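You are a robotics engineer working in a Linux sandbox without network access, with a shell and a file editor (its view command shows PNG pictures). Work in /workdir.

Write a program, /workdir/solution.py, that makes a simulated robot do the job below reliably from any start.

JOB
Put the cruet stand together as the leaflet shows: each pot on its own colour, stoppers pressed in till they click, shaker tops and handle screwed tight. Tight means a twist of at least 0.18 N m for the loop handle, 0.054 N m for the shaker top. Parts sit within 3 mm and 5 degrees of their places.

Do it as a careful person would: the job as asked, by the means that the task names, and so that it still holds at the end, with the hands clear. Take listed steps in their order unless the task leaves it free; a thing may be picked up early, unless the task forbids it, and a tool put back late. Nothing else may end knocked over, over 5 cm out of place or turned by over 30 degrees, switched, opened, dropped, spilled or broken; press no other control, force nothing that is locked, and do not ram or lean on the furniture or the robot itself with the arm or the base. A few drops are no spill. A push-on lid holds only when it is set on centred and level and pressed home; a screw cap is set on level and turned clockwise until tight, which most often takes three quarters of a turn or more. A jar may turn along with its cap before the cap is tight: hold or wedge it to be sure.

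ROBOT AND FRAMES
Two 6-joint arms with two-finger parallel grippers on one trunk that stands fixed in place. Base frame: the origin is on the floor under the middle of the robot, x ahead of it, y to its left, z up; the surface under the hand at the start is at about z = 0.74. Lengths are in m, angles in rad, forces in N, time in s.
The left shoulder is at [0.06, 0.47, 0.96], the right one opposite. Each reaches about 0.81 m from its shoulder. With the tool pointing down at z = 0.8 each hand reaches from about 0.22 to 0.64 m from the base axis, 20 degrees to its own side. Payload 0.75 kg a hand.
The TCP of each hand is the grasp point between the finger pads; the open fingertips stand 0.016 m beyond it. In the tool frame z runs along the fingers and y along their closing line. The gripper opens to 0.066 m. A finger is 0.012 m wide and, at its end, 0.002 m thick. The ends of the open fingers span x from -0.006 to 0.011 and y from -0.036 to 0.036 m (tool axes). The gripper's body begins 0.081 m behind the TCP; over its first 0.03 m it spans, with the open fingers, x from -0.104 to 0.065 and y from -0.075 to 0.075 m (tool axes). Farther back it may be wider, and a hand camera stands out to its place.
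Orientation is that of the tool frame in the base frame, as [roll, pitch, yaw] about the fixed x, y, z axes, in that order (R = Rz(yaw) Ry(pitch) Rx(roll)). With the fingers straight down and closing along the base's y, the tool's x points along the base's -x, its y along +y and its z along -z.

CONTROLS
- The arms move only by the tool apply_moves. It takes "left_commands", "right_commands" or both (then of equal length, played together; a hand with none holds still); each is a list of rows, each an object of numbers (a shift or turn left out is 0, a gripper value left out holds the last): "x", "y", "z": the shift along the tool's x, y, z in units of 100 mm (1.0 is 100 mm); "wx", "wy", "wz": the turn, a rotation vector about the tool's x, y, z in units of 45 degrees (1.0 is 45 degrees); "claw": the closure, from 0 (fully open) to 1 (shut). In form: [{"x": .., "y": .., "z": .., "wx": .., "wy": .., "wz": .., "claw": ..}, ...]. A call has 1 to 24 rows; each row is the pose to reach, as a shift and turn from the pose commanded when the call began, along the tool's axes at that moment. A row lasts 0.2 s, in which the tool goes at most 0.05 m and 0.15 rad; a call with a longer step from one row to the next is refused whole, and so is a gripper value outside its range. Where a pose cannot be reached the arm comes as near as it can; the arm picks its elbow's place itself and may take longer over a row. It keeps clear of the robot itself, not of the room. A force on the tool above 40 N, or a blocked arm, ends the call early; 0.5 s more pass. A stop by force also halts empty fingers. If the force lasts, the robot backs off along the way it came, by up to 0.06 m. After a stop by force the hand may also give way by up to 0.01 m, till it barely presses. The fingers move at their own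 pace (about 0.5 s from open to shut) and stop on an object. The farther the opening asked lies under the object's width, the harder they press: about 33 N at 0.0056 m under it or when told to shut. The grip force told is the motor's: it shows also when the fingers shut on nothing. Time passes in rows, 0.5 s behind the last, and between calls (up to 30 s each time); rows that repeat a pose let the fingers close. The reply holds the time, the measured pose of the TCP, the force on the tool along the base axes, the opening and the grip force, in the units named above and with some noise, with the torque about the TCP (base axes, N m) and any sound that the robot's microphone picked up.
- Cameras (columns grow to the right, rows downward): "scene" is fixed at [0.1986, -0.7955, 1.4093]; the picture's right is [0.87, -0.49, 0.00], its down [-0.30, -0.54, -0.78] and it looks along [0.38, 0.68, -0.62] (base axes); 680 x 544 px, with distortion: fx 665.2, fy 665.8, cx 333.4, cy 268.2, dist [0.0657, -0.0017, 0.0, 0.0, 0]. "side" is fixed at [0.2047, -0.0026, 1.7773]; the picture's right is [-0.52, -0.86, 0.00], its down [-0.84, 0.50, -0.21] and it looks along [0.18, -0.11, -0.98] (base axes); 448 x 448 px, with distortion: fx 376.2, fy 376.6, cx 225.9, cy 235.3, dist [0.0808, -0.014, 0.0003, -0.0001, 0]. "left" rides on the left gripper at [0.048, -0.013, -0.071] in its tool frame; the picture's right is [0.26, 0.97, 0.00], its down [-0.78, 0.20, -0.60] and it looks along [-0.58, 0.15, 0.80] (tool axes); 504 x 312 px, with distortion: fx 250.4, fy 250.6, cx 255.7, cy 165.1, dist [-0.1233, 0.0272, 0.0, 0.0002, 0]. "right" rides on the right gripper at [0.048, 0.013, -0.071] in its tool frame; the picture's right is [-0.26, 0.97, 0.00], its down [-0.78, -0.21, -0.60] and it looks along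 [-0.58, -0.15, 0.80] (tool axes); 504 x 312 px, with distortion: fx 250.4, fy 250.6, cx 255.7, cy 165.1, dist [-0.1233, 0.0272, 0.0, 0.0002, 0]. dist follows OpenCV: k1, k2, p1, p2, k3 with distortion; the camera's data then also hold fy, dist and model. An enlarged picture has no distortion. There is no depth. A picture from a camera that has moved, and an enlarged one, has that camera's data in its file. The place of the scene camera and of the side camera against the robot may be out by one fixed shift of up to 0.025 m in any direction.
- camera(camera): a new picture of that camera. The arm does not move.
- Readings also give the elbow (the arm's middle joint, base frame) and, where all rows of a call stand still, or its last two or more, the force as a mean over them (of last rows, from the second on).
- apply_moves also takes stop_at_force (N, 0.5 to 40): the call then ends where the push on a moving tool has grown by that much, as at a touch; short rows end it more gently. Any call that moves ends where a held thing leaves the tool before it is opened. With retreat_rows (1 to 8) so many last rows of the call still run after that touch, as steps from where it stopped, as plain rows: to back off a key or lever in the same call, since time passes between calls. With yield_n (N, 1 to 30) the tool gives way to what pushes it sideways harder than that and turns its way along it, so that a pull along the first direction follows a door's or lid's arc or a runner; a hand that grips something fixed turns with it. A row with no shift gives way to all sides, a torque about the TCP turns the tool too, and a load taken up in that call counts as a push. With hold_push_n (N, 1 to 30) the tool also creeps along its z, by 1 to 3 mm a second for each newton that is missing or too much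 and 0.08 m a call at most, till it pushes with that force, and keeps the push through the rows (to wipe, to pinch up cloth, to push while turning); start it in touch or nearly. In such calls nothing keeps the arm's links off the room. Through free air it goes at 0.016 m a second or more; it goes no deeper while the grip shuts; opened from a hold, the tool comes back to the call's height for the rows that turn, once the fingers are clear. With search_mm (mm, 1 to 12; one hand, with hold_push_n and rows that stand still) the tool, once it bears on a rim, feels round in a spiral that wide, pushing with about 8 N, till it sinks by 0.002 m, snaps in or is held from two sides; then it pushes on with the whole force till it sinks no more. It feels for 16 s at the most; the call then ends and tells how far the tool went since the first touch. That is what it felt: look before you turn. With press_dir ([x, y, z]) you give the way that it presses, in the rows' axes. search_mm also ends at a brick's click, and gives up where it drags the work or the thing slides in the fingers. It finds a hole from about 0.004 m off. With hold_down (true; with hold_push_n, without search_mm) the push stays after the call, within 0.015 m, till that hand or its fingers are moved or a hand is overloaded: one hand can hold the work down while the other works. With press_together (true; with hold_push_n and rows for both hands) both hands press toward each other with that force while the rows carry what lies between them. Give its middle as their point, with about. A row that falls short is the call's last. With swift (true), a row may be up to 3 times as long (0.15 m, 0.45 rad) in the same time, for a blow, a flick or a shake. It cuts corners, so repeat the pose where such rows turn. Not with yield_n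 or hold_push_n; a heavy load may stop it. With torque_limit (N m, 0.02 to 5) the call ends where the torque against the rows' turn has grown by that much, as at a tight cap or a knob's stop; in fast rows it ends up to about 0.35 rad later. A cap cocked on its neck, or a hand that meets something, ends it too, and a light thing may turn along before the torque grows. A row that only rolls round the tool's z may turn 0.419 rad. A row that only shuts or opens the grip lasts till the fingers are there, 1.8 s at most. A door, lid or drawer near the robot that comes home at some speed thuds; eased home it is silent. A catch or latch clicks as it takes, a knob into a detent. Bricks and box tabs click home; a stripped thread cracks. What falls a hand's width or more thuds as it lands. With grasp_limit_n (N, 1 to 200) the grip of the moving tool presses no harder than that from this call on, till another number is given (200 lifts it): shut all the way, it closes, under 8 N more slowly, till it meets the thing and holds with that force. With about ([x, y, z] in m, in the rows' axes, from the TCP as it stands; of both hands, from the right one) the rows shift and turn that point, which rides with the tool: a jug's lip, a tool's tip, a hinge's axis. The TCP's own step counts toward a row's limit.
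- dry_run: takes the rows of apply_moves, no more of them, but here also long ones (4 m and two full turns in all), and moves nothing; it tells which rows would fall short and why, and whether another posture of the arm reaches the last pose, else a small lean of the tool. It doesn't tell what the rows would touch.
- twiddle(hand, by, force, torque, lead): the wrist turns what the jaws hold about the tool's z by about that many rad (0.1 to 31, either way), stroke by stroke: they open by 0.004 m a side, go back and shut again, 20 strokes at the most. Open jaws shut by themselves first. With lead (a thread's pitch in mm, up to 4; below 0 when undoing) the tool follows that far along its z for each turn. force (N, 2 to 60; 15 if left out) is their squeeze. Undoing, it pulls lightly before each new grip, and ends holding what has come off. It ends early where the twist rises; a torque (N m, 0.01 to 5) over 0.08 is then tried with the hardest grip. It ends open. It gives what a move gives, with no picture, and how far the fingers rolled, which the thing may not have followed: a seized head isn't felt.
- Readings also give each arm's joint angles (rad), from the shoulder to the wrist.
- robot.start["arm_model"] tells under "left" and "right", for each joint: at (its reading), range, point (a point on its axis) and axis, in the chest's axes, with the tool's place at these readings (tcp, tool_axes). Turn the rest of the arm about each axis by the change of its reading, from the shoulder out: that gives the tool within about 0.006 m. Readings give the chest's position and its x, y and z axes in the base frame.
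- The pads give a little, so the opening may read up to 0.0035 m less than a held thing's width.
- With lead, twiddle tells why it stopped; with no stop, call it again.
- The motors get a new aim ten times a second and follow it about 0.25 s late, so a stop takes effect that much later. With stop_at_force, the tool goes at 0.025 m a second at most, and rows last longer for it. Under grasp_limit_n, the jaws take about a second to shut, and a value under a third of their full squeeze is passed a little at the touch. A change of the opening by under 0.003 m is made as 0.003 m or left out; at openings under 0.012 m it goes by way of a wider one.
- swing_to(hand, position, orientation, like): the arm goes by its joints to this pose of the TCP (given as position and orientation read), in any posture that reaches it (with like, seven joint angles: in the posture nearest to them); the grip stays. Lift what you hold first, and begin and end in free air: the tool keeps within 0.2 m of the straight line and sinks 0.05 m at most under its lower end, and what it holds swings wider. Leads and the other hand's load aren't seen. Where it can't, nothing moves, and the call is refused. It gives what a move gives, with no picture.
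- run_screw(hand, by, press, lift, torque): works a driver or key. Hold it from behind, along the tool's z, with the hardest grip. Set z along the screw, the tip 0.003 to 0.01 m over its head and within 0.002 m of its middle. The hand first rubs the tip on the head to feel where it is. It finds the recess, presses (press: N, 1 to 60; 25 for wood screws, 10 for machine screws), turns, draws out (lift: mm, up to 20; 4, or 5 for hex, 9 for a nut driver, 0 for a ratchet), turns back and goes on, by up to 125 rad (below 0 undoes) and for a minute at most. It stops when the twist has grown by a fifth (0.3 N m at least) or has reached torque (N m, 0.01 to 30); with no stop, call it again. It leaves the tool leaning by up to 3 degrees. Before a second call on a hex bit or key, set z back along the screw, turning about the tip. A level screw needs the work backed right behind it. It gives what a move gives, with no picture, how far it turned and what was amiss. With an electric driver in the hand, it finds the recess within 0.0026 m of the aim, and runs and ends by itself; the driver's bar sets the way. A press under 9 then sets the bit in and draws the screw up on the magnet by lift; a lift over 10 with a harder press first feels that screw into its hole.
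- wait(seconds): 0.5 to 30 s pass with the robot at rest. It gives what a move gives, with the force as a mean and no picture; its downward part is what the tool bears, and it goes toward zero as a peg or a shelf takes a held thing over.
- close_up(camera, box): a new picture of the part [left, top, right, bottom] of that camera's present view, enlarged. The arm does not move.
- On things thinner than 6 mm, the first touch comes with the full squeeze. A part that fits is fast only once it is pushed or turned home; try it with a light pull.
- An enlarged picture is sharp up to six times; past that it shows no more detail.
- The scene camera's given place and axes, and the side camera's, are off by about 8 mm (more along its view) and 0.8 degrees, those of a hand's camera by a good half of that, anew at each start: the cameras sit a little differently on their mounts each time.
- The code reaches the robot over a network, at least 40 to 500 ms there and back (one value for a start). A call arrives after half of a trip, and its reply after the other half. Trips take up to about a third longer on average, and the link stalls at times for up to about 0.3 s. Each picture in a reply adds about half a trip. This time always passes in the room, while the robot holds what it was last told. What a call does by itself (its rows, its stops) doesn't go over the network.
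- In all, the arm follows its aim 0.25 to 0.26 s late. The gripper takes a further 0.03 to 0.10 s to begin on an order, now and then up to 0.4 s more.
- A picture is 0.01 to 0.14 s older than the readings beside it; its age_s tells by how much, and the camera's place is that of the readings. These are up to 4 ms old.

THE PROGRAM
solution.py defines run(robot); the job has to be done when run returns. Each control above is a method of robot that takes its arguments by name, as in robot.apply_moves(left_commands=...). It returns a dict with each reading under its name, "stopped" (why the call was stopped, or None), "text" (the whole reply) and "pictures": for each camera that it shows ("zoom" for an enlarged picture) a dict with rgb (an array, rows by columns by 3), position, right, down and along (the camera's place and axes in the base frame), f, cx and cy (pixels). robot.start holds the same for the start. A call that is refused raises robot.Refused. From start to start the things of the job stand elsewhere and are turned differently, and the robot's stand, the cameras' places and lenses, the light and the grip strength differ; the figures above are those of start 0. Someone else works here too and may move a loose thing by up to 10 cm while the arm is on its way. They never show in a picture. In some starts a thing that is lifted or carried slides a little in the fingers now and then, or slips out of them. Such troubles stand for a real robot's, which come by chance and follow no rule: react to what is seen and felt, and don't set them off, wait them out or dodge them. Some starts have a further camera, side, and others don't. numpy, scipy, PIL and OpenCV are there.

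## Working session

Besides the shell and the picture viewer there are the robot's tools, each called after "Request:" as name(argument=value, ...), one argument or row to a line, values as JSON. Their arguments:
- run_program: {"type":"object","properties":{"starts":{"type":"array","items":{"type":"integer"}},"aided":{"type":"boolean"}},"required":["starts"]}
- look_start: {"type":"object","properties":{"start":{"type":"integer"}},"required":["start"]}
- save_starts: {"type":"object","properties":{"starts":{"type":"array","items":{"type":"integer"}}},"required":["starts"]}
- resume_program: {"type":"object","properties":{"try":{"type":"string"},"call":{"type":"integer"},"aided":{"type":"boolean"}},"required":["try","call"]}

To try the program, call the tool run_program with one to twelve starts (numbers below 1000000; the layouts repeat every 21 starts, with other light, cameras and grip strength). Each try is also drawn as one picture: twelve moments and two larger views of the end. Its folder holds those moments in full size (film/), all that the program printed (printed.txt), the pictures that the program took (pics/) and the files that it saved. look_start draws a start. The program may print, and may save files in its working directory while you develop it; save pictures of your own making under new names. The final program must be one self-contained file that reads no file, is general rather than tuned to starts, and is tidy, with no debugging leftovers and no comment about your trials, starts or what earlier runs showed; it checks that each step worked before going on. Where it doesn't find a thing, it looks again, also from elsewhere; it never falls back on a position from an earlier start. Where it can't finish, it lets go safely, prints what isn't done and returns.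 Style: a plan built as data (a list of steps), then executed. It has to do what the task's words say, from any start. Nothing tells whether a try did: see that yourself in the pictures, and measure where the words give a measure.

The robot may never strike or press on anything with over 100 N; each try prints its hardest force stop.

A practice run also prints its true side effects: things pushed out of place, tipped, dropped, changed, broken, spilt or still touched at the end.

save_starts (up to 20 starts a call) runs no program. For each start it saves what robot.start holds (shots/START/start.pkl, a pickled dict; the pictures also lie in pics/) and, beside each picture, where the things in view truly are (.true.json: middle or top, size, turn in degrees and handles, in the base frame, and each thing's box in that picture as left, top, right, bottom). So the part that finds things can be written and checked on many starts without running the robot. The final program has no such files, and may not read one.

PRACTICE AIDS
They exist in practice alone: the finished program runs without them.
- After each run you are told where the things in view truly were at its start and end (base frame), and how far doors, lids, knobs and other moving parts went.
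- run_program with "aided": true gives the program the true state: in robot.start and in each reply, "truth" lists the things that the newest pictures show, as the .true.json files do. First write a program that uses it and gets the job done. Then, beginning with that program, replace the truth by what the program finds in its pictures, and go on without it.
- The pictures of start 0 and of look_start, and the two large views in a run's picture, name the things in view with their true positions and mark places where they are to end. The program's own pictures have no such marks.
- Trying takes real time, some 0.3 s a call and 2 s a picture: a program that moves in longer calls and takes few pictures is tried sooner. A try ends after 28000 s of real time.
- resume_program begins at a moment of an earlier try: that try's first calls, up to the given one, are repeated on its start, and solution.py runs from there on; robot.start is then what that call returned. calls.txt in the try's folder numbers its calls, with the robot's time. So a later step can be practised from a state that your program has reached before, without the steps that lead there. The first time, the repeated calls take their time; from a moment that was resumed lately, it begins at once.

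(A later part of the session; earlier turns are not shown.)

```bash
cd /workdir && cat src/a_math.py src/b_arm.py
```

```text
import collections
import copy
import functools

import cv2
import numpy as np
from scipy import ndimage
from scipy.spatial import ConvexHull
from scipy.spatial.transform import Rotation

MM = 0.001
DEG = np.pi / 180
TABLE = 0.74
EX, EY, EZ = np.eye(3)
AZIMUTHS = np.arange(36) * 10 * DEG


LOG = []


def log(*a):
    for sink in LOG: sink(*a)


class Trouble(Exception):
    """A step did not work out; the text says what was seen or felt."""


class Lost(Trouble):
    def __init__(self, thing):
        super().__init__('the %s is not where it was expected' % thing.name)
        self.thing = thing


# ------------------------------------------------------------------ geometry

def unit(v):
    v = np.asarray(v, float)
    return v / (np.linalg.norm(v, axis=-1, keepdims=True) + 1e-12)


def wrap(angle):
    return (angle + np.pi) % (2 * np.pi) - np.pi


def pose(shift=(0, 0, 0), turn=(0, 0, 0)):
    """4 x 4 transform(s) from shift(s) and rotation vector(s)."""
    shift, turn = np.broadcast_arrays(np.asarray(shift, float), np.asarray(turn, float))
    T = np.zeros(shift.shape[:-1] + (4, 4))
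    T[..., :3, :3] = Rotation.from_rotvec(np.array(turn).reshape(-1, 3)).as_matrix().reshape(T[..., :3, :3].shape)
    T[..., :3, 3] = shift
    T[..., 3, 3] = 1
    return T


def spin(axis, angle):
    return pose(turn=np.asarray(angle, float)[..., None] * axis)


def nudge(six):
    return pose(six[..., :3], six[..., 3:])


def gap_between(A, B):
    """Shift and rotation vector that lead from A to B, in A's axes."""
    D = np.linalg.inv(A) @ B
    turn = Rotation.from_matrix(D[..., :3, :3].reshape(-1, 3, 3)).as_rotvec()
    return np.concatenate([D[..., :3, 3], turn.reshape(D.shape[:-2] + (3,))], -1)


def carry(T, points):
    return points @ np.swapaxes(T[..., :3, :3], -1, -2) + T[..., None, :3, 3]


def raised(T, height):
    return pose(np.asarray(height, float)[..., None] * EZ) @ T


def heading(v):
    return np.arctan2(v[..., 1], v[..., 0])


def lean(T):
    return np.arccos(np.clip(T[..., 2, 2], -1, 1))


def plumb(T, point, height):
    """T stood upright at this height, with a point of it kept over the same spot."""
    return pose((*carry(T, point[None])[0, :2], height), EZ * heading(T[:3, 0]))


def leeway(T, frame, shifts, turns):
    """Covariance of a nudge of T, from spreads along (mm) and about (degrees) the axes of frame."""
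    effect = gap_between(T, frame @ nudge(np.eye(6) * 1e-4) @ np.linalg.inv(frame) @ T) / 1e-4
    spread = np.r_[np.broadcast_to(shifts, 3) * MM, np.broadcast_to(turns, 3) * DEG]
    return effect.T * spread ** 2 @ effect


def tool_pose(point, azimuth, tilt=0.0, roll=0.0):
    """Fingers down, swung by tilt toward azimuth; with no roll the camera is on the trailing side."""
    return pose(point) @ spin(EZ, azimuth) @ spin(EY, np.pi - np.asarray(tilt)) @ spin(EZ, roll)


# ---------------------------------------------------------------- kinematics

SHOULDER = {'left': np.array([0.06, 0.47, 0.96]), 'right': np.array([0.06, -0.47, 0.96])}
JOINT_SIGN = {'left': np.array([-1, 1, 1, -1, 1, -1]), 'right': np.ones(6)}
UPPER_ARM, ELBOW_CRANK, FOREARM, HAND = 0.30585, 0.19595, 0.3, 0.1997
JOINT_LOW = np.array([-2.0, -1.6, 0.2, -2.8, -1.7, -2.82])
JOINT_HIGH = np.array([2.0, 1.21, 2.55, 2.8, 2.05, 2.82])


def forward(shoulder, q):
    """Tool pose, and each joint's axis and a point on it."""
    q = np.asarray(q, float)
    waist = pose(shoulder, q[..., :1] * EZ)
    upper = waist @ spin(EY, q[..., 1] + ELBOW_CRANK)
    elbow = upper @ pose(UPPER_ARM * EZ, (q[..., 2:3] - ELBOW_CRANK) * EY)
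    forearm = elbow @ pose(FOREARM * EZ, q[..., 3:4] * EZ)
    wrist = forearm @ spin(EY, q[..., 4])
    tool = wrist @ pose(HAND * EZ, q[..., 5:] * EZ)
    links = (waist, 2), (upper, 1), (elbow, 1), (forearm, 2), (wrist, 1), (tool, 2)
    return tool, np.stack([T[..., :3, k] for T, k in links], -2), np.stack([T[..., :3, 3] for T, _ in links], -2)


def refine(shoulder, q, T):
    """Rounded joint readings, sharpened by the tool pose T that was read with them."""
    tool, axes, points = forward(shoulder, q)
    J = np.hstack([np.cross(axes, tool[:3, 3] - points), axes])
    miss = (gap_between(tool, T).reshape(2, 3) @ tool[:3, :3].T).ravel()
    weighted = J * np.repeat([100, 3], 3)
    return q + np.linalg.solve(weighted @ J.T + 0.5 * np.eye(6), weighted @ miss)


def inverse(shoulder, T):
    """Joint angles with the elbow up and the wrist bent forward; the elbow reads 0 where T is too far."""
    w = T[..., :3, 3] - HAND * T[..., :3, 2] - shoulder
    cosine = ((w * w).sum(-1) - UPPER_ARM ** 2 - FOREARM ** 2) / (2 * UPPER_ARM * FOREARM)
    bend = np.arccos(np.clip(cosine, -1, 1))
    waist = heading(w)
    upper = (np.arctan2(np.hypot(w[..., 0], w[..., 1]), w[..., 2])
             - np.arctan2(FOREARM * np.sin(bend), UPPER_ARM + FOREARM * np.cos(bend)))
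    M = spin(EY, -upper - bend) @ spin(EZ, -waist) @ T
    return np.stack([waist, upper - ELBOW_CRANK, np.where(cosine < 1, bend + ELBOW_CRANK, 0),
                     np.arctan2(M[..., 1, 2], M[..., 0, 2]), np.arccos(np.clip(M[..., 2, 2], -1, 1)),
                     np.arctan2(M[..., 2, 1], -M[..., 2, 0])], -1)
from a_math import *


GIVE = np.array([0.3, 0.19, 0.28, 0.4, 0.4, 0]) * DEG


def camera_frame(picture):
    axes = np.stack([picture['right'], picture['down'], picture['along']], 1)
    return pose(picture['position'], Rotation.from_matrix(axes).as_rotvec())


class Arm:
    """One arm, driven in true joint angles, with its sag and joint play taken out of the commands."""

    def __init__(self, robot, side):
        self.robot, self.side = robot, side
        self.errors = np.zeros(15)
        self.slack, self.trim = np.zeros(6), np.zeros(6)
        self.read(robot.start)
        self.first_picture = robot.start['pictures'][side]
        self.told_mount = np.linalg.inv(forward(SHOULDER[side], self.reading)[0]) @ camera_frame(self.first_picture)
        self.sent, self.snaps, self.biases = self.reading, 0, []
        self.load = self.hold = self.grasp = self.source = None

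    def read(self, reply):
        side = self.side
        T = pose(reply[side + '_position'], Rotation.from_euler('xyz', reply[side + '_orientation']).as_rotvec())
        self.reading = refine(SHOULDER[side], np.delete(reply[side + '_joint angles'], 2) * JOINT_SIGN[side], T)
        self.gap = reply[side + '_finger_gap']
        self.twist = reply[side + '_torque'][2]
        self.force = np.array(reply[side + '_force'])

    @property
    def offset(self):
        return self.errors[:6]

    @property
    def shoulder(self):
        return SHOULDER[self.side] + self.errors[6:9]

    @property
    def mount(self):
        return self.told_mount @ nudge(self.errors[9:])

    @property
    def pads(self):
        """The middle between the pads in the tool frame, as held things have shown it."""
        return EY * np.median(self.biases or 0)

    @property
    def q(self):
        return self.reading + self.offset

    @property
    def tool(self):
        return self.place(self.q)

    def place(self, q):
        return forward(self.shoulder, q)[0]

    def solve(self, T):
        return inverse(self.shoulder, T)

    def aim(self, q, slack):
        """The command under which the joints come to rest at the reading q."""
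        wrist, tip = np.linalg.norm(forward(np.zeros(3), q)[2][4:, :2], axis=1)
        droop = 2.16 * wrist + 0.8 * tip - 0.28
        sag = np.array([0, droop, 0.58, 0, 1.5 * (tip - wrist), 0])
        play = np.array([0.27, 0.18 + 0.48 * droop, 0.38, 0.1, 0.06, 0.22])
        return q + (play * slack - sag) * DEG

    def call(self, name, **arguments):
        reply = getattr(self.robot, name)(**arguments)
        self.read(reply)
        self.snaps += 'snap' in str(reply.get('heard'))
        log('    STOPPED', self.side, reply['stopped'], self.force) if reply['stopped'] else None
        log('    HEARD', reply.get('heard')) if reply.get('heard') else None
        if reply['stopped']:
            self.sent, self.slack, self.trim = self.reading, np.zeros(6), np.zeros(6)
        if self.load and self.gap < self.grasp.width - 5 * MM:
            thing, self.load = self.load, None
            thing.pose = self.tool @ self.hold
            raise Lost(thing)
        return reply

    def follow(self, path, step=0.04, claw=None, rest=0, pressed=False, strain=None, **options):
        """Go through these joint angles; returns why the robot stopped early, if it did.

        A pressed arm is held back by something, so its command is not where its readings suggest."""
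        q, slack, legs = self.sent if pressed else self.reading, self.slack, []
        last = first = self.aim(q, slack)
        for goal in np.reshape(path, (-1, 6)) - self.offset:
            way = goal - q if strain is None else strain
            slack = np.where(np.abs(way) > 0.04 * DEG, np.sign(way), slack)
            line = self.place(np.linspace(q, goal, 9))
            pace = np.linalg.norm(gap_between(line[:-1], line[1:]).reshape(-1, 2, 3), axis=2).max(0) * 8
            for between in np.linspace(q, goal, int(max(pace[0] / step, pace[1] / 0.135)) + 2)[1:]:
                command = self.aim(between, slack)
                hop = np.linalg.norm(gap_between(*self.place([last, command])).reshape(2, 3), axis=1)
                legs += [(c, slack) for c in np.linspace(last, command, int(max(hop / (0.049, 0.148))) + 2)[1:]]
                last = command
            q = goal
        legs, self.sent = legs + legs[-1:] * rest, q
        while legs:
            batch, legs = legs[:24], legs[24:]
            moves = gap_between(self.place(first), self.place([c for c, _ in batch]))
            first, self.slack = batch[-1]
            stopped = self.rows(moves, claw, **options)
            if stopped:
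                return stopped
        return None

    def rows(self, moves, claw=None, **options):
        scaled = np.reshape(moves, (-1, 6)) / np.repeat([0.1, np.pi / 4], 3)
        rows = [dict(zip(('x', 'y', 'z', 'wx', 'wy', 'wz'), map(float, row))) for row in scaled]
        if claw is not None:
            rows = [dict(row, claw=float(claw)) for row in rows]
        return self.call('apply_moves', **{self.side + '_commands': rows}, **options)['stopped']

    def line(self, goal, step=0.02, **options):
        """Straight to this pose of the tool."""
        start = self.place(self.sent + self.offset) if options.get('pressed') else self.tool
        way = gap_between(start, goal)
        count = int(max(np.linalg.norm(way[:3]) / step, np.linalg.norm(way[3:]) / 0.12)) + 1
        path = self.solve(start @ nudge(np.linspace(0, 1, count + 1)[1:, None] * way))
        return self.follow(np.unwrap(np.vstack([self.q, path]), axis=0)[1:], step * 1.2, **options)

    def settle(self, goal, point, within, tries=3):
        """Bring a point that rides with the tool over where it would be with the tool at goal.

        The big joints have much play, so the last millimetres are made up without turning them back."""
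        point = np.append(point, 1)
        for attempt in range(tries):
            now = self.tool
            miss, turn = ((goal - now) @ point)[:3], now[:3, :3] @ gap_between(now, goal)[3:]
            if np.linalg.norm(miss * (1, 1, 0.6)) > 3.5 * MM or np.linalg.norm(turn) > 1.6 * DEG:
                self.line(goal)
            elif np.linalg.norm(miss[:2]) > within:
                _, axes, points = forward(self.shoulder, self.q)
                weights = 1 / np.r_[np.array([0.3, 0.3, 2]) * MM, [0.8 * DEG] * 3]
                J = np.hstack([np.cross(axes, (now @ point)[:3] - points), axes]) * weights
                for _ in range(3):
                    change = np.linalg.solve(J @ J.T + np.eye(6) / (1.2 * DEG) ** 2, J @ (np.r_[miss, turn] * weights))
                    J[:3] *= (change * self.slack >= 0)[:3, None]
                self.follow(self.q + 0.75 * change)
            else:
                break
        return ((goal - self.tool) @ point)[:3]

    def lift(self, height, step=0.02, **options):
        return self.line(raised(self.tool, height), step, **options)

    def roll(self, angle, pace, **options):
        """Turn the last joint alone; what the arm presses with stays on."""
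        moves = np.linspace(0, angle, int(abs(angle) / pace) + 2)[1:, None] * np.eye(6)[5]
        stopped = self.rows(moves, **options)
        self.sent = np.append(self.sent[:5], self.reading[5])
        return stopped

    def idle_twist(self):
        """What the wrist's own friction reads as when it turns clockwise in free air."""
        twists = []
        for _ in range(5):
            self.roll(5 * DEG, 0.1)
            twists.append(self.twist)
        return np.median(twists[1:])

    def press(self, goal, newtons):
        """Bear straight down with about this force, keeping the tool over goal and turned like it."""
        now = self.tool
        level = self.q + wrap(self.solve(raised(goal, now[2, 3] - goal[2, 3])) - self.q)
        _, axes, points = forward(self.shoulder, self.q)
        strain = GIVE * (np.cross(axes, now[:3, 3] - points) @ (-newtons * EZ))
        self.trim += 0.6 * (level - self.q)
        return self.follow(level + strain + self.trim, 0.006, pressed=True, strain=strain)

    def relax(self):
        """Stop pressing: bring the command back to where the arm is."""
        way = gap_between(*self.place([self.aim(self.sent, self.slack), self.aim(self.reading, 0)]))
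        self.sent, self.slack, self.trim = self.reading, np.zeros(6), np.zeros(6)
        count = int(max(np.linalg.norm(way.reshape(2, 3), axis=1) / (0.045, 0.14))) + 1
        self.rows(np.linspace(0, 1, count + 1)[1:, None] * way)

    def jaws(self, gap, **options):
        self.rows(np.zeros(6), np.clip(1 - gap / 0.066, 0, 1), **options)
```

```bash
cd /workdir && cat src/f_scout.py
```

```text
from f_bench import *

STATIONS = ((0.25, 15, 1.08, 0, 0), (0.45, 60, 1.05, 0, 55), (0.58, 52, 1.0, 30, 140), (0.6, 15, 1.0, 30, 140),
            (0.42, 35, 1.02, 30, 140))
LYING = ('stopper', 'handle')
# Large things are looked for first, so that their parts are not taken for small ones.
WAVES = (('rest', 'gallery', 'cruet'), ('shaker', 'crock', 'liner', 'lid', 'collar', 'top', 'handle'), ('stopper',))
# Lift in mm, slope and roll in degrees, of a thing that lies partly on the rest.
PROPPED = {'stopper': [(5, slope, 0) for slope in (-40, -20, 20, 40)] + [(10, 0, 0)],
           'handle': [(lift, slope, roll) for lift, slope in ((4, -5), (4, 5), (9, 0)) for roll in (-20, 0, 20)]}


def lies(T):
    return 0.3 < lean(T) < 2.8


def level(T, shape):
    """The pose nearest to T in which the shape rests on the bare table."""
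    rest = min(shape.rests(), key=lambda rest: abs(lean(rest) - lean(T)))
    flat = pose((*carry(T, shape.middle[None])[0, :2], TABLE), EZ * heading(T[:3, 2 if lies(T) else 0])) @ rest
    roll = heading((np.linalg.inv(flat) @ T)[:3, 0])
    return flat @ spin(EZ, roll if shape.round else np.pi * round(roll / np.pi))


def attitudes(kind, fallen):
    """For the way in which a kind is usually found, or for all that it can rest in, its poses over the origin."""
    shape = SHAPES[kind]
    for rest in shape.rests():
        if fallen or (lies(rest) if kind in LYING else lean(rest) < 0.3):
            span = 2 * np.pi if lies(rest) or kind == 'rest' else np.pi / 3 if kind in ('base', 'gallery') else 0
            count = int(span * shape.radius / (5.5 * MM)) + 1
            yield spin(EZ, np.arange(count) * span / count) @ rest


def seen_as(thing, T):
    return thing.shape.polished() if thing.kind == 'top' or thing.kind == 'handle' and lies(T) else thing.shape


def guises(thing):
    return [thing.shape] + [thing.shape.polished()] * (thing.kind in ('top', 'handle'))


def standout(views, shape, poses, colour):
    """How much more of this colour the shape has at each pose than the table round it."""
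    halo = carry(poses, shape.middle[None]) + spin(EZ, AZIMUTHS[::4])[:, :3, 0] * (shape.radius + 0.008)
    around_it = 0 if colour in ('metal', 'white') else tinted(views, halo, colour).mean(-1)
    return tinted(views, carry(poses, shape.core), colour).mean(-1) - 0.6 * around_it


class Scout(Bench):
    """Finding the things, and the arms' own errors."""

    def survey(self):
        """Look over the whole table with both hand cameras, and find every thing."""
        views = []
        self.forget()
        for arm in self.arms:
            arm.jaws(OPEN)
            arm.lift(max(0, 1.02 - arm.tool[2, 3]), 0.04)
            arm.follow(station(arm, *PARKED))
        for arm in self.arms:
            for place in STATIONS:
                arm.follow(station(arm, *place))
                views += [self.wide(arm), self.zoom(arm, (0, 0, 252, 156)), self.zoom(arm, (252, 0, 504, 156))]
            arm.follow(station(arm, *PARKED))
        views += self.calibrate(self.spot_base(views[::3]))
        self.identify([view.refresh() for view in views])
        self.adjust(views)
        self.fence()
        self.search([thing.middle for thing in self.standing()], views)
        self.fence()

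    def spot_base(self, views):
        """The base's rough pose, from whichever single picture shows it best."""
        shape, found = self.base.shape, []
        wells = np.array([np.add(around(k), (0, 0, 14)) for k in range(6)]) * MM
        for view in views:
            for score, T in zip(*Atlas([view], 3 * MM).peaks(shape, next(attitudes('base', False))[::2], 3)):
                match = np.array([tinted([view], carry(T, wells), colour) for colour in WELLS])
                found += [(score * np.roll(match, -k, 1).diagonal().mean(), T @ spin(EZ, k * np.pi / 3)) for k in range(6)]
        log('base', *sorted((round(float(s), 2) for s, _ in found), reverse=True)[:8])
        score, T = max(found, key=lambda entry: entry[0])
        if score < 0.08:
            raise Trouble('the base is not to be seen')
        return T

    def calibrate(self, T):
        """Find both arms' errors from pictures of the base, taken in very different postures."""
        self.base.pose, self.back = T, T[0, 3] + 0.1
        shape, spot, views = self.base.shape, Spot(T, (0.05, 0.05, 0.3 * MM, 0.002, 0.002, 0.2)), []
        for arm in self.arms:
            qs, _ = self.viewpoints(arm, T[:3, 3] + 0.017 * EZ, 0.3, 4000)
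            tools = arm.place(qs)
            qs = qs[(tools[:, 2, 3] > 0.9) & (tools[:, 0, 3] < T[0, 3] - 0.03) & (np.abs(qs[:, 3]) < 1.4)]
            if len(qs) < 6:
                raise Trouble('the %s hand cannot get a view of the base' % arm.side)
            chosen = [qs[:, 5].argmax()]
            while len(chosen) < 6:
                chosen.append(np.linalg.norm((qs[:, None] - qs[chosen]) * (3, 1, 1, 1.5, 1.5, 1), axis=2).min(1).argmax())
            for count, q in enumerate(sorted(qs[chosen], key=lambda q: q[5])):
                self.go(arm, q)
                reach = 0.032 / (1 + count) ** 0.7
                start = spot.pose if count else self.spot_base([self.wide(arm)])
                views.append(self.photo(arm, carry(start, shape.skin), reach))
                doubt = leeway(start, start, reach / MM / 2, reach / MM / 10)
                turns = AZIMUTHS[:5] * 0.4 - 8 * DEG if count < 2 else np.zeros(1)
                start = slide(views[-1], shape, start @ spin(EZ, turns), doubt, 0.04)[0][1]
                fit = Fit(views[-1], shape, Fit(views[-1], shape, start, doubt, reach=5 * MM).pose, doubt, prior=start)
                self.rig.add(spot, fit)
                self.rig.solve()
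            self.park(arm)
        for _ in range(2):
            self.rig.sights = []
            fits = [Fit(view.refresh(), shape, spot.pose, leeway(T, T, 4, 0.7), reach=2 * MM) for view in views]
            for fit in fits:
                self.rig.add(spot, fit)
            self.rig.solve()
        log('calibrate', np.array([fit.support for fit in fits]), self.rig.misfit, spot.pose[:3, 3], *[a.errors / np.r_[[DEG] * 6, [MM] * 6, [DEG] * 3] for a in self.arms])
        if sum(fit.support < 0.3 or misfit > 40 for fit, misfit in zip(fits, self.rig.misfit)) > 1:
            raise Trouble('the pictures of the base do not agree')
        self.base.pose = spot.pose
        return views

    def adjust(self, views):
        """Sharpen the arms' errors with all the standing things, and then the things' poses."""
        self.rig.sights, spots = [], {}
        for thing in self.standing():
            if not lies(thing.pose):
                T, shape = level(thing.pose, thing.shape), seen_as(thing, thing.pose)
                spots[thing] = Spot(T, (0.05, 0.05, 0.3 * MM, 0.002, 0.002, 0.1))
                others, doubt = self.others(None, thing), leeway(T, T, (3, 3, 2), 0.5)
                for view in views:
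                    if view.focal[0] > 300 and view.clear(view.project(thing.middle), 15):
                        for _, start in slide(view, shape, [T], doubt, 4 * MM, others):
                            fit = Fit(view, shape, start, doubt, others, reach=2 * MM)
                            if fit.share > 0.6 and fit.support > 0.4:
                                self.rig.add(spots[thing], fit)
        self.rig.solve(3)
        views = [view.refresh() for view in views]
        for thing in self.standing():
            thing.pose = spots[thing].pose if thing in spots else self.examine(views, thing, level(thing.pose, thing.shape))[0]

    def search(self, clues, views=(), fallen=False):
        """Look from ever new places, nearest the clues first, till every thing is known beyond doubt."""
        views, sought = list(views), [thing for thing in self.things.values() if thing.pose is None or thing.doubtful]
        places = block(np.arange(230, 800, 25), np.arange(-700, 701, 25), (1000 * TABLE + 15,))
        likely = np.exp(-np.linalg.norm((places[:, None] - clues)[..., :2], axis=2).min(1) / 0.07)
        checked = np.full((1, 3), np.inf)
        for turn in range(7):
            doubtful = [thing for thing in sought if thing.pose is not None and thing.doubtful]
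            fresh = [thing for thing in doubtful if np.linalg.norm(checked - thing.middle, axis=1).min() > 0.02]
            log('search', turn, 'missing', [t.name for t in self.missing()], 'doubtful', [(t.name, round(t.sup, 2), t in fresh) for t in doubtful])
            if not (fresh or self.missing() or doubtful and turn < 2):
                break
            for thing in fresh:
                checked = np.vstack([checked, thing.middle])
                views += self.close_views(thing)
            for _ in range(2 if self.missing() or not fresh else 0):
                wanted = likely * np.exp(-sum(np.minimum(view.merit(places), 1) for view in views))
                near = np.linalg.norm(places - places[wanted.argmax()], axis=1) < 0.09
                arm = self.vantage(places[near], wanted[near], views[-1:])
                views += [self.photo(arm, places[near], 0.02), self.wide(arm)]
            for thing in sought:
                thing.pose = None if thing.doubtful else thing.pose
            self.identify(views, fallen)
        for thing in sought:
            thing.doubtful = False
        if self.missing():
            raise Trouble('the %s is nowhere to be seen' % self.missing()[0].name)

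    def vantage(self, places, wanted, earlier):
        """Bring a camera to where it sees most of the wanted places, away from the earlier views; returns its arm."""
        others, options = self.others(None), []
        for arm in self.arms:
            qs, costs = self.viewpoints(arm, places.mean(0), 0.2 + 0.7 * np.ptp(places, axis=0).max() ** 1.2)
            for q, cost in zip(qs[:20], costs):
                lens = View(arm.first_picture, arm, q - arm.offset)
                seen = lens.merit(places) * lens.unhidden(places + 0.012 * unit(lens.eye - places), others)
                fresh = min([1] + [np.linalg.norm(view.eye - lens.eye) / 0.15 for view in earlier])
                options.append((np.sum(wanted * seen) * fresh / (4 + cost + 0.3 * np.abs(q - arm.q).max()), arm, q))
        for _, arm, q in sorted(options, key=lambda option: -option[0])[:6]:
            try:
                self.way(arm, q)
            except Trouble:
                continue
            self.make_way(arm)
            self.go(arm, q)
            return arm
        raise Trouble('there is no place to look from')

    def close_views(self, thing, border=0.02):
        """Enlarged pictures of a thing from two sides."""
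        views, core = [], carry(thing.pose, thing.shape.core)
        for _ in range(2):
            views.append(self.photo(self.vantage(core, 1, views), core, border))
        return views

    def inspect(self, thing, lifts=(0,)):
        """The pose and support of a thing that is about where it is thought to be, or higher by one of the lifts."""
        views, others, found = self.close_views(thing), self.others(None, thing), []
        yaws = np.zeros(1) if thing.shape.round else np.arange(-40, 41, 20 if thing.kind == 'handle' else 8) * DEG
        for lift in lifts:
            for T in raised(thing.pose, lift) @ spin(EZ, yaws):
                doubt = leeway(T, pose(thing.middle), 2.5, (2, 2, 10))
                found += [(*triangulate(views, shape, T, doubt, others), shape) for shape in guises(thing)]
        T, support, shape = max(found, key=lambda entry: entry[1])
        log('inspect', thing.name, '%.2f' % support, 'P' * shape.shiny, (T - thing.pose)[:3, 3] * 1e3, gap_between(thing.pose, T)[3:] / DEG)
        [self.note(view, thing, T, shape, prior=thing.pose, how='inspect') for view in views]  # dev
        return T, support

    def find_base(self):
        """Find the base anew, and with it all that is fitted on it."""
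        base, views = self.base, []
        for _ in range(2):
            arm = self.vantage(base.skin, 1, views)
            views += [self.photo(arm, base.skin, 0.02), self.wide(arm)]
        self.shift_stand(self.spot_base(views[1::2]))
        T = base.pose
        T, support = triangulate(views, base.shape, T, leeway(T, T, (5, 5, 0.3), (0.1, 0.1, 4)),
                                 self.others(None, base), (6 * MM, 3 * MM, 2 * MM))
        log('find_base', support, T[:3, 3], heading(T[:3, 0]) / DEG)
        if support < 0.3:
            raise Lost(base)
        self.shift_stand(level(T, base.shape))

    def shift_stand(self, T):
        shift = T @ np.linalg.inv(self.base.pose)
        for thing in self.standing():
            if thing.fitted or thing is self.base:
                thing.pose = shift @ thing.pose

    def identify(self, views, fallen=False):
        """Give a pose to each missing thing that the pictures show."""
        atlas = Atlas(views)
        for wave in WAVES:
            found = []
            for kind in wave:
                things = [thing for thing in self.missing() if thing.kind == kind]
                for poses in attitudes(kind, fallen) if things else ():
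                    found += self.candidates(views, things, *atlas.peaks(SHAPES[kind], poses, 300))
            for merit, thing, T in sorted(found, key=lambda entry: -entry[0]):
                if merit > 0.27 and self.vacant(carry(T, np.vstack([thing.shape.skin, thing.shape.core]))):
                    if thing.pose is None:
                        thing.pose, thing.doubtful = T, merit < 0.43
                        thing.sup = merit; log('  found', thing.name, '%.2f' % merit, thing.middle * 1e3, '%.0f' % (lean(T) / DEG))  # dev

    def candidates(self, views, things, scores, poses):
        """Merit, thing and pose for the likeliest places of these things, which are all of one kind."""
        shape, picks, found = things[0].shape, set(), []
        footprints = carry(poses, shape.core)[:, :, None] * (1, 1, 0)
        free = self.vacant(footprints, *[self.things['rest']] * (things[0].kind in LYING)).mean(1) > 0.7
        for thing in things:
            ranks = scores * free * standout(views, shape, poses, thing.colour)
            picks |= {k for k in np.argsort(-ranks)[:4 + len(things)] if ranks[k] > 0.5 * ranks.max()}
        for k in picks:
            T, support = self.examine(views, things[0], poses[k])
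            found += [(support * tinted(views, carry(T, shape.core), thing.colour).mean() ** 0.5, thing, T) for thing in things]
        return found

    def vacant(self, points, *skip):
        """Whether each set of points lies neither in nor under a known thing."""
        lifted = np.maximum(points, (-9, -9, TABLE + 3.6 * MM))
        return room(lifted, 0, self.solids(*skip)) > -2.5 * MM

    def examine(self, views, thing, T):
        """Fit a thing that seems to be at T in the pictures that show it best; returns its pose and support."""
        shape, others, rest = seen_as(thing, T), self.others(None, thing), self.things['rest']
        skin = carry(T, shape.skin)
        merits = [np.mean(view.merit(skin) * view.unhidden(skin, others)) for view in views]
        chosen = []
        for k in np.argsort(merits)[::-1]:
            if merits[k] > 0.15 * max(merits) and all(np.linalg.norm(views[k].eye - v.eye) > 0.02 for v in chosen):
                chosen.append(views[k])
        middle = pose(carry(T, shape.middle[None])[0])
        starts = T @ spin(EZ, AZIMUTHS[::6]) if thing.kind == 'gallery' else [T]
        shifts, turns = (3, 3, 0.7), (1, 1, 2 if thing.kind in ('gallery', 'rest') else 0.1)
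        if lies(T) and chosen:
            ways, turns = [(0, 0, 0)], (2, 2, 8)
            if rest.pose is not None and room(skin[None], 0, solids_of(rest.shape, rest.pose)) < 6 * MM:
                ways, shifts, turns = ways + PROPPED.get(thing.kind, []), 3, 10
            yaws = AZIMUTHS[::2] if shape.radius < 0.04 else np.array([0, -5, 5, -10, 10]) * DEG
            starts = [middle @ pose(lift * MM * EZ, yaw * EZ) @ np.linalg.inv(middle) @ T @ pose(shape.middle)
                      @ spin(EY, slope * DEG) @ spin(EZ, roll * DEG) @ pose(-shape.middle)
                      for lift, slope, roll in ways for yaw in yaws]
            slid = slide(chosen[0], shape, starts, leeway(T, middle, (5, 5, 0.1), 0.1), 0.012, others)
            starts = [start for _, start in slid[:5]] or [T]
        found = []
        for start in starts:
            doubt = leeway(start, pose(carry(start, shape.middle[None])[0]), shifts, turns)
            found.append(triangulate(chosen[:3], shape, start, doubt, others))
        return max(found, key=lambda entry: entry[1])
```

```bash
cd /workdir && cat src/c_shape.py
```

```text
from b_arm import *


# -------------------------------------------------------------------- shapes

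def thinned(rows, count):
    """About count of the rows, evenly spread but with no regular stride."""
    return rows[np.arange(len(rows)) * 0.618034 % 1 * len(rows) < count]


class Shape:
    """Turned pieces, each a profile of (radius, height) in mm that runs from the foot outward and up.

    A piece is (profile, frame, creases): creases lists the corners that show as a line."""

    def __init__(self, *pieces, lines=(), solids=(), step=1.6):
        self.shiny, self.round, self.flat = False, len(pieces) == 1, len(pieces) > 2
        rows, cones = [], []
        for profile, frame, creases in pieces:
            profile = np.array(profile, float)
            run = np.diff(profile, axis=0)
            normal = unit(run[:, ::-1] * (1, -1))
            closed = np.allclose(profile[0], profile[-1])
            for i, ((r, z), (dr, dz)) in enumerate(zip(profile, run)):
                cones.append(np.r_[frame[:3, 3], frame[:3, 2], np.array([r, z, dr, dz]) * MM])
                convex = run[i - 1, 0] * dz - run[i - 1, 1] * dr > 0
                if r > 0 and (i or closed) and (convex or i in creases):
                    a = np.linspace(0, 2 * np.pi, int(2 * np.pi * r / step) + 6, endpoint=False)
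                    rows.append(self.edge(frame, a, (r, z), None, normal[i - 1], normal[i], 0, i in creases))
                if normal[i, 0] > 0.05:
                    count = int(round(np.hypot(dr, dz) / step))
                    for t in (np.arange(count) + 0.5) / max(count, 1):
                        rows.append(self.edge(frame, np.arange(48) * np.pi / 24, profile[i] + t * run[i],
                                              unit(run[i]), normal[i], normal[i], np.pi / 48, False))
        for a, b in np.array(lines, float).reshape(-1, 2, 3):
            points = np.linspace(a, b, int(np.linalg.norm(b - a) / step) + 2)[1:-1] * MM
            rows.append(np.hstack([points, np.tile(np.r_[unit(b - a), EZ, EZ, 2], (len(points), 1))]))
        rows = np.vstack(rows)
        self.points, self.tangents, self.faces = rows[:, :3], rows[:, 3:6], rows[:, 6:12].reshape(-1, 2, 3)
        self.crease, self.ruled = rows[:, 12] > 0, rows[:, 12] > 1
        self.levels = (self.faces * self.points[:, None]).sum(2)
        self.cones = np.array(cones)
        self.middle = EZ * (self.points[:, 2].min() + self.points[:, 2].max()) / 2
        self.radius = np.linalg.norm(self.points - self.middle, axis=1).max()
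        walls = self.cones[self.cones[:, 9] > 1.1 * MM]
        self.solids = np.vstack([walls, np.reshape(solids, (-1, 10))])
        self.skin = self.points[np.unique(np.round(self.points / (self.radius / 6)), axis=0, return_index=True)[1]]
        inward = np.where(self.ruled[:, None], self.middle - self.points, -self.faces.sum(1))
        self.core = thinned(self.points + min(4 * MM, self.radius / 5) * unit(inward), 24)

    @staticmethod
    def edge(frame, a, at, along, before, after, half, crease):
        def swept(v, angle):
            return np.stack([v[0] * np.cos(angle), v[0] * np.sin(angle), v[1] + 0 * angle], 1) @ frame[:3, :3].T
        tangent = swept((1, 0), a + np.pi / 2) if along is None else swept(along, a)
        return np.hstack([swept(at, a) * MM + frame[:3, 3], tangent, swept(before, a - half),
                          swept(after, a + half), np.full((len(a), 1), crease)])

    def outline(self, eye, up):
        """Points and tangents of the edges that show from eye, in the shape's own frame."""
        facing = self.faces @ eye - self.levels
        front = facing > 0
        marked = (front[:, 0] != front[:, 1]) | (self.crease & front.any(1))
        if self.shiny:
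            # Where polished metal mirrors the table it hardly shows; what shows is the part that mirrors the room.
            bright = front & (2 * facing * (self.faces @ up) > ((eye - self.points) @ up)[:, None])
            marked = (bright[:, 0] != bright[:, 1]) | self.ruled
        pick = thinned(np.flatnonzero(marked), 600)
        pick = pick[~self.hides(eye, self.points[pick] + 0.15 * MM * unit(self.faces[pick].sum(1)))]
        return self.points[pick], self.tangents[pick]

    def rests(self):
        """The poses in which the shape can stay put on the table, with its middle over the origin."""
        if self.flat:
            return [np.eye(4)]
        section = (self.points - self.middle)[:, ::2]
        hull, poses = section[ConvexHull(section).vertices], []
        for a, b in zip(hull, np.roll(hull, 1, 0)):
            along = unit(b - a)
            down = unit(a - (a @ along) * along)
            if down[0] > -1e-3 and a @ along < -2 * MM and b @ along > 2 * MM:
                poses.append(pose((0, 0, a @ down), EY * np.arctan2(down[0], -down[1])) @ pose(-self.middle))
        return sorted(poses, key=lean)

    def polished(self):
        twin = copy.copy(self)
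        twin.shiny = True
        return twin

    def hides(self, eye, points):
        length = np.linalg.norm(points - eye, axis=1)[:, None]
        ray = (points - eye) / length
        start, axis = eye - self.cones[:, :3], self.cones[:, 3:6]
        r0, z0, dr, dz = self.cones[:, 6:].T
        height, climb = (start * axis).sum(1), ray @ axis.T
        u0, u1 = r0 * dz + dr * (height - z0), dr * climb
        rr, rd, dd = (start ** 2).sum(1) - height ** 2, ray @ start.T - height * climb, 1 - climb ** 2
        a, b, c = dz ** 2 * dd - u1 ** 2, dz ** 2 * rd - u0 * u1, dz ** 2 * rr - u0 ** 2
        flat = np.abs(dz) < 1e-9
        square = np.where(flat, 0, b * b - a * c)
        hit = np.zeros(len(points), bool)
        for sign in (1, -1):
            t = (sign * np.sqrt(np.abs(square)) - b) / np.where(np.abs(a) < 1e-20, 1e-20, a)
            r, z = np.sqrt(np.abs(rr + 2 * t * rd + t * t * dd)) - r0, height + t * climb - z0
            share = (r * dr + z * dz) / (dr * dr + dz * dz)
            hit |= ((square >= 0) & (t > 0) & (t < length - 0.5 * MM) & (np.abs(share - 0.5) <= 0.5)
                    & (np.abs(r * dz - z * dr) < 1e-8)).any(1)
        return hit


def piece(profile, creases=(), at=(0, 0, 0), turn=(0, 0, 0)):
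    return profile, pose(np.array(at) * MM, turn), creases


def rod(start, end, radius):
    way = np.subtract(end, start)
    return np.r_[np.array(start) * MM, unit(way), radius * MM, 0, 0, np.linalg.norm(way) * MM]


def around(index, radius=56.0):
    return radius * np.cos(index * np.pi / 3), radius * np.sin(index * np.pi / 3), 0


def finger_skin():
    """Points round a finger, in the tool frame and counted from its pad."""
    sections = np.array([(-75, -27, 36, 9, 35), (-57, -27, 39, 8, 32), (-48, -25, 30, 8, 29), (-34, -20, 24.5, 6, 22),
                         (-8, -10.5, 15, 4, 11), (16, -4, 7.5, 1.5, 2.5)])
    points = []
    for z in np.r_[-75:-8:9, -8:17:4]:
        back, front, inner, outer = (np.interp(z, sections[:, 0], column) for column in sections.T[1:])
        across = np.interp((0, 0.1, 0.3, 0.55, 0.8, 0.98, 1), (0, 1), (back, front))
        points += [(x, y, z) for x, y in zip(across, np.r_[inner, outer * np.array([0.7, 1, 1, 1, 0.75]), 1.5])]
    return np.array(points) * MM


FINGER_SKIN = finger_skin()
# The finger as the camera sees it: two convex pieces between three rings of corners.
FINGER_RINGS = np.array([[(-5, 0, 16), (-3, 2.5, 16), (8, 2.5, 16), (7, 0, 16)],
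                         [(-12, 2, -14), (-8, 12, -14), (14, 17, -14), (16, 1, -14)],
                         [(-25, 6, -52), (-20, 29, -52), (24, 34, -52), (28, 8, -52)]]) * MM
FINGER_FACES = [ConvexHull(np.vstack(FINGER_RINGS[k:k + 2])).equations for k in range(2)]
WELLS = ('brown', 'green', 'white', 'yellow', 'black', 'red')
WELL_RADIUS = (22.2, 22.2, 19.2, 19.2, 19.2, 22.2)
LOOP_HEIGHT = 117
BOARD = np.array([(99.8, 25.8, 9.5), (-99.8, 25.8, 9.5), (-99.8, -25.8, 9.5), (99.8, -25.8, 9.5)])
TUBE = np.stack([21 + 4 * np.cos(np.arange(21) * np.pi / 10), 4 * np.sin(np.arange(21) * np.pi / 10)], 1).round(9)
SHAPES = {
    'base': Shape(piece([(0, 0), (85.45, 0), (85.45, 11), (84.45, 12), (0, 12)]),
                  piece([(4, 12), (4, 73), (3, 74), (0, 74)]),
                  *[piece([(r + 1.4, 16), (r + 0.1, 14), (0, 14)], (1,), around(i)) for i, r in enumerate(WELL_RADIUS)],
                  step=2.5),
    'gallery': Shape(piece([(0, 0), (10.5, 0), (10.5, 19.2), (9.7, 20), (5.4, 20), (4.6, 19.2), (4.6, 2)], (5,)),
                     *[piece([(r + 0.3, 0), (r + 2.65, 0), (r + 2.65, 7.3), (r + 2.45, 7.5), (r + 0.9, 7.5),
                              (r + 0.3, 6.9), (r + 0.3, 0)], (), around(i)) for i, r in enumerate(WELL_RADIUS)],
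                     lines=[carry(spin(EZ, i * np.pi / 3), np.array([(10, y, 7), (53 - r, y, 7)]))
                            for i, r in enumerate(WELL_RADIUS) for y in (-2.8, 2.8)],
                     solids=[rod((0, 0, 3.5), np.add(around(i, 36), (0, 0, 3.5)), 3.5) for i in range(6)], step=2.5),
    'collar': Shape(piece([(0, 0), (9.15, 0), (10, 0.85), (10, 29.15), (9.15, 30), (5.9, 30), (4.6, 28.7), (4.6, 2)],
                          (3, 6)), step=1.2),
    'cruet': Shape(piece([(0, 0), (20.3, 0), (21.1, 0.8), (21.1, 69), (10.95, 91.6), (10.95, 107.4), (10.35, 108),
                          (8, 108), (7.1, 107.1), (7.1, 80)], (8,))),
    'shaker': Shape(piece([(0, 0), (16.9, 0), (18.1, 1.2), (18.1, 51.8), (17.2, 52.6), (14.3, 52.6), (14.3, 60),
                           (13.3, 61), (11.4, 61), (11.1, 60.7), (11.1, 30)], (9,))),
    'crock': Shape(piece([(0, 0), (17.1, 0), (18.1, 1), (18.1, 51.7), (17.8, 52), (15.5, 52), (14.75, 51.25),
                          (14.75, 4)], (6,))),
    'liner': Shape(piece([(0, 0), (12.85, 0), (14.1, 1.25), (14.1, 42), (18, 42), (18, 50.6), (17.6, 51), (12.15, 51),
                          (11, 49.85), (11, 4)], (8,))),
    'lid': Shape(piece([(0, 0), (10.2, 0), (10.2, 6.4), (18.1, 6.4), (18.1, 8.9), (5.3, 11), (7.1, 14.3), (7.1, 23.4),
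                        (3.7, 27), (0, 27)]), step=1.2),
    'top': Shape(piece([(0, 0), (18.05, 0), (18.05, 10.15), (15.6, 16.4), (10.1, 20), (0, 20)], (3, 4)), step=1.2),
    'stopper': Shape(piece([(0, 0), (4.9, 0), (6.35, 1.45), (6.35, 11.1), (9.75, 11.1), (10.45, 11.8), (10.45, 14.1),
                            (9.75, 14.8), (7.1, 14.8), (10, 20.1), (10, 30.1), (6.2, 35), (0, 35)]), step=1),
    'handle': Shape(piece([(0, 0), (12, 0), (12.2, 0.2), (12.2, 4.8), (12, 5), (8.5, 5), (6.55, 96), (0, 96)]),
                    piece(TUBE, (), (0, 0, LOOP_HEIGHT), EY * np.pi / 2),
                    solids=[rod((-4, 0, LOOP_HEIGHT), (4, 0, LOOP_HEIGHT), 22)]),
    'rest': Shape(*[piece([(10.9, 9.5), (10.9, 22), (7, 22), (7, 9.5)], (1, 2), (x, 0, 0)) for x in (-24, 26, 76)],
                  piece([(3.8, 9.5), (3.8, 29.5), (0, 29.5)], (), (-76.2, 0, 0)),
                  lines=np.stack([BOARD, np.roll(BOARD, 1, 0)], 1), step=2.5,
                  solids=[rod((-100, y, 5), (100, y, 5), 5.5) for y in np.linspace(-21.5, 21.5, 6)]),
}
```

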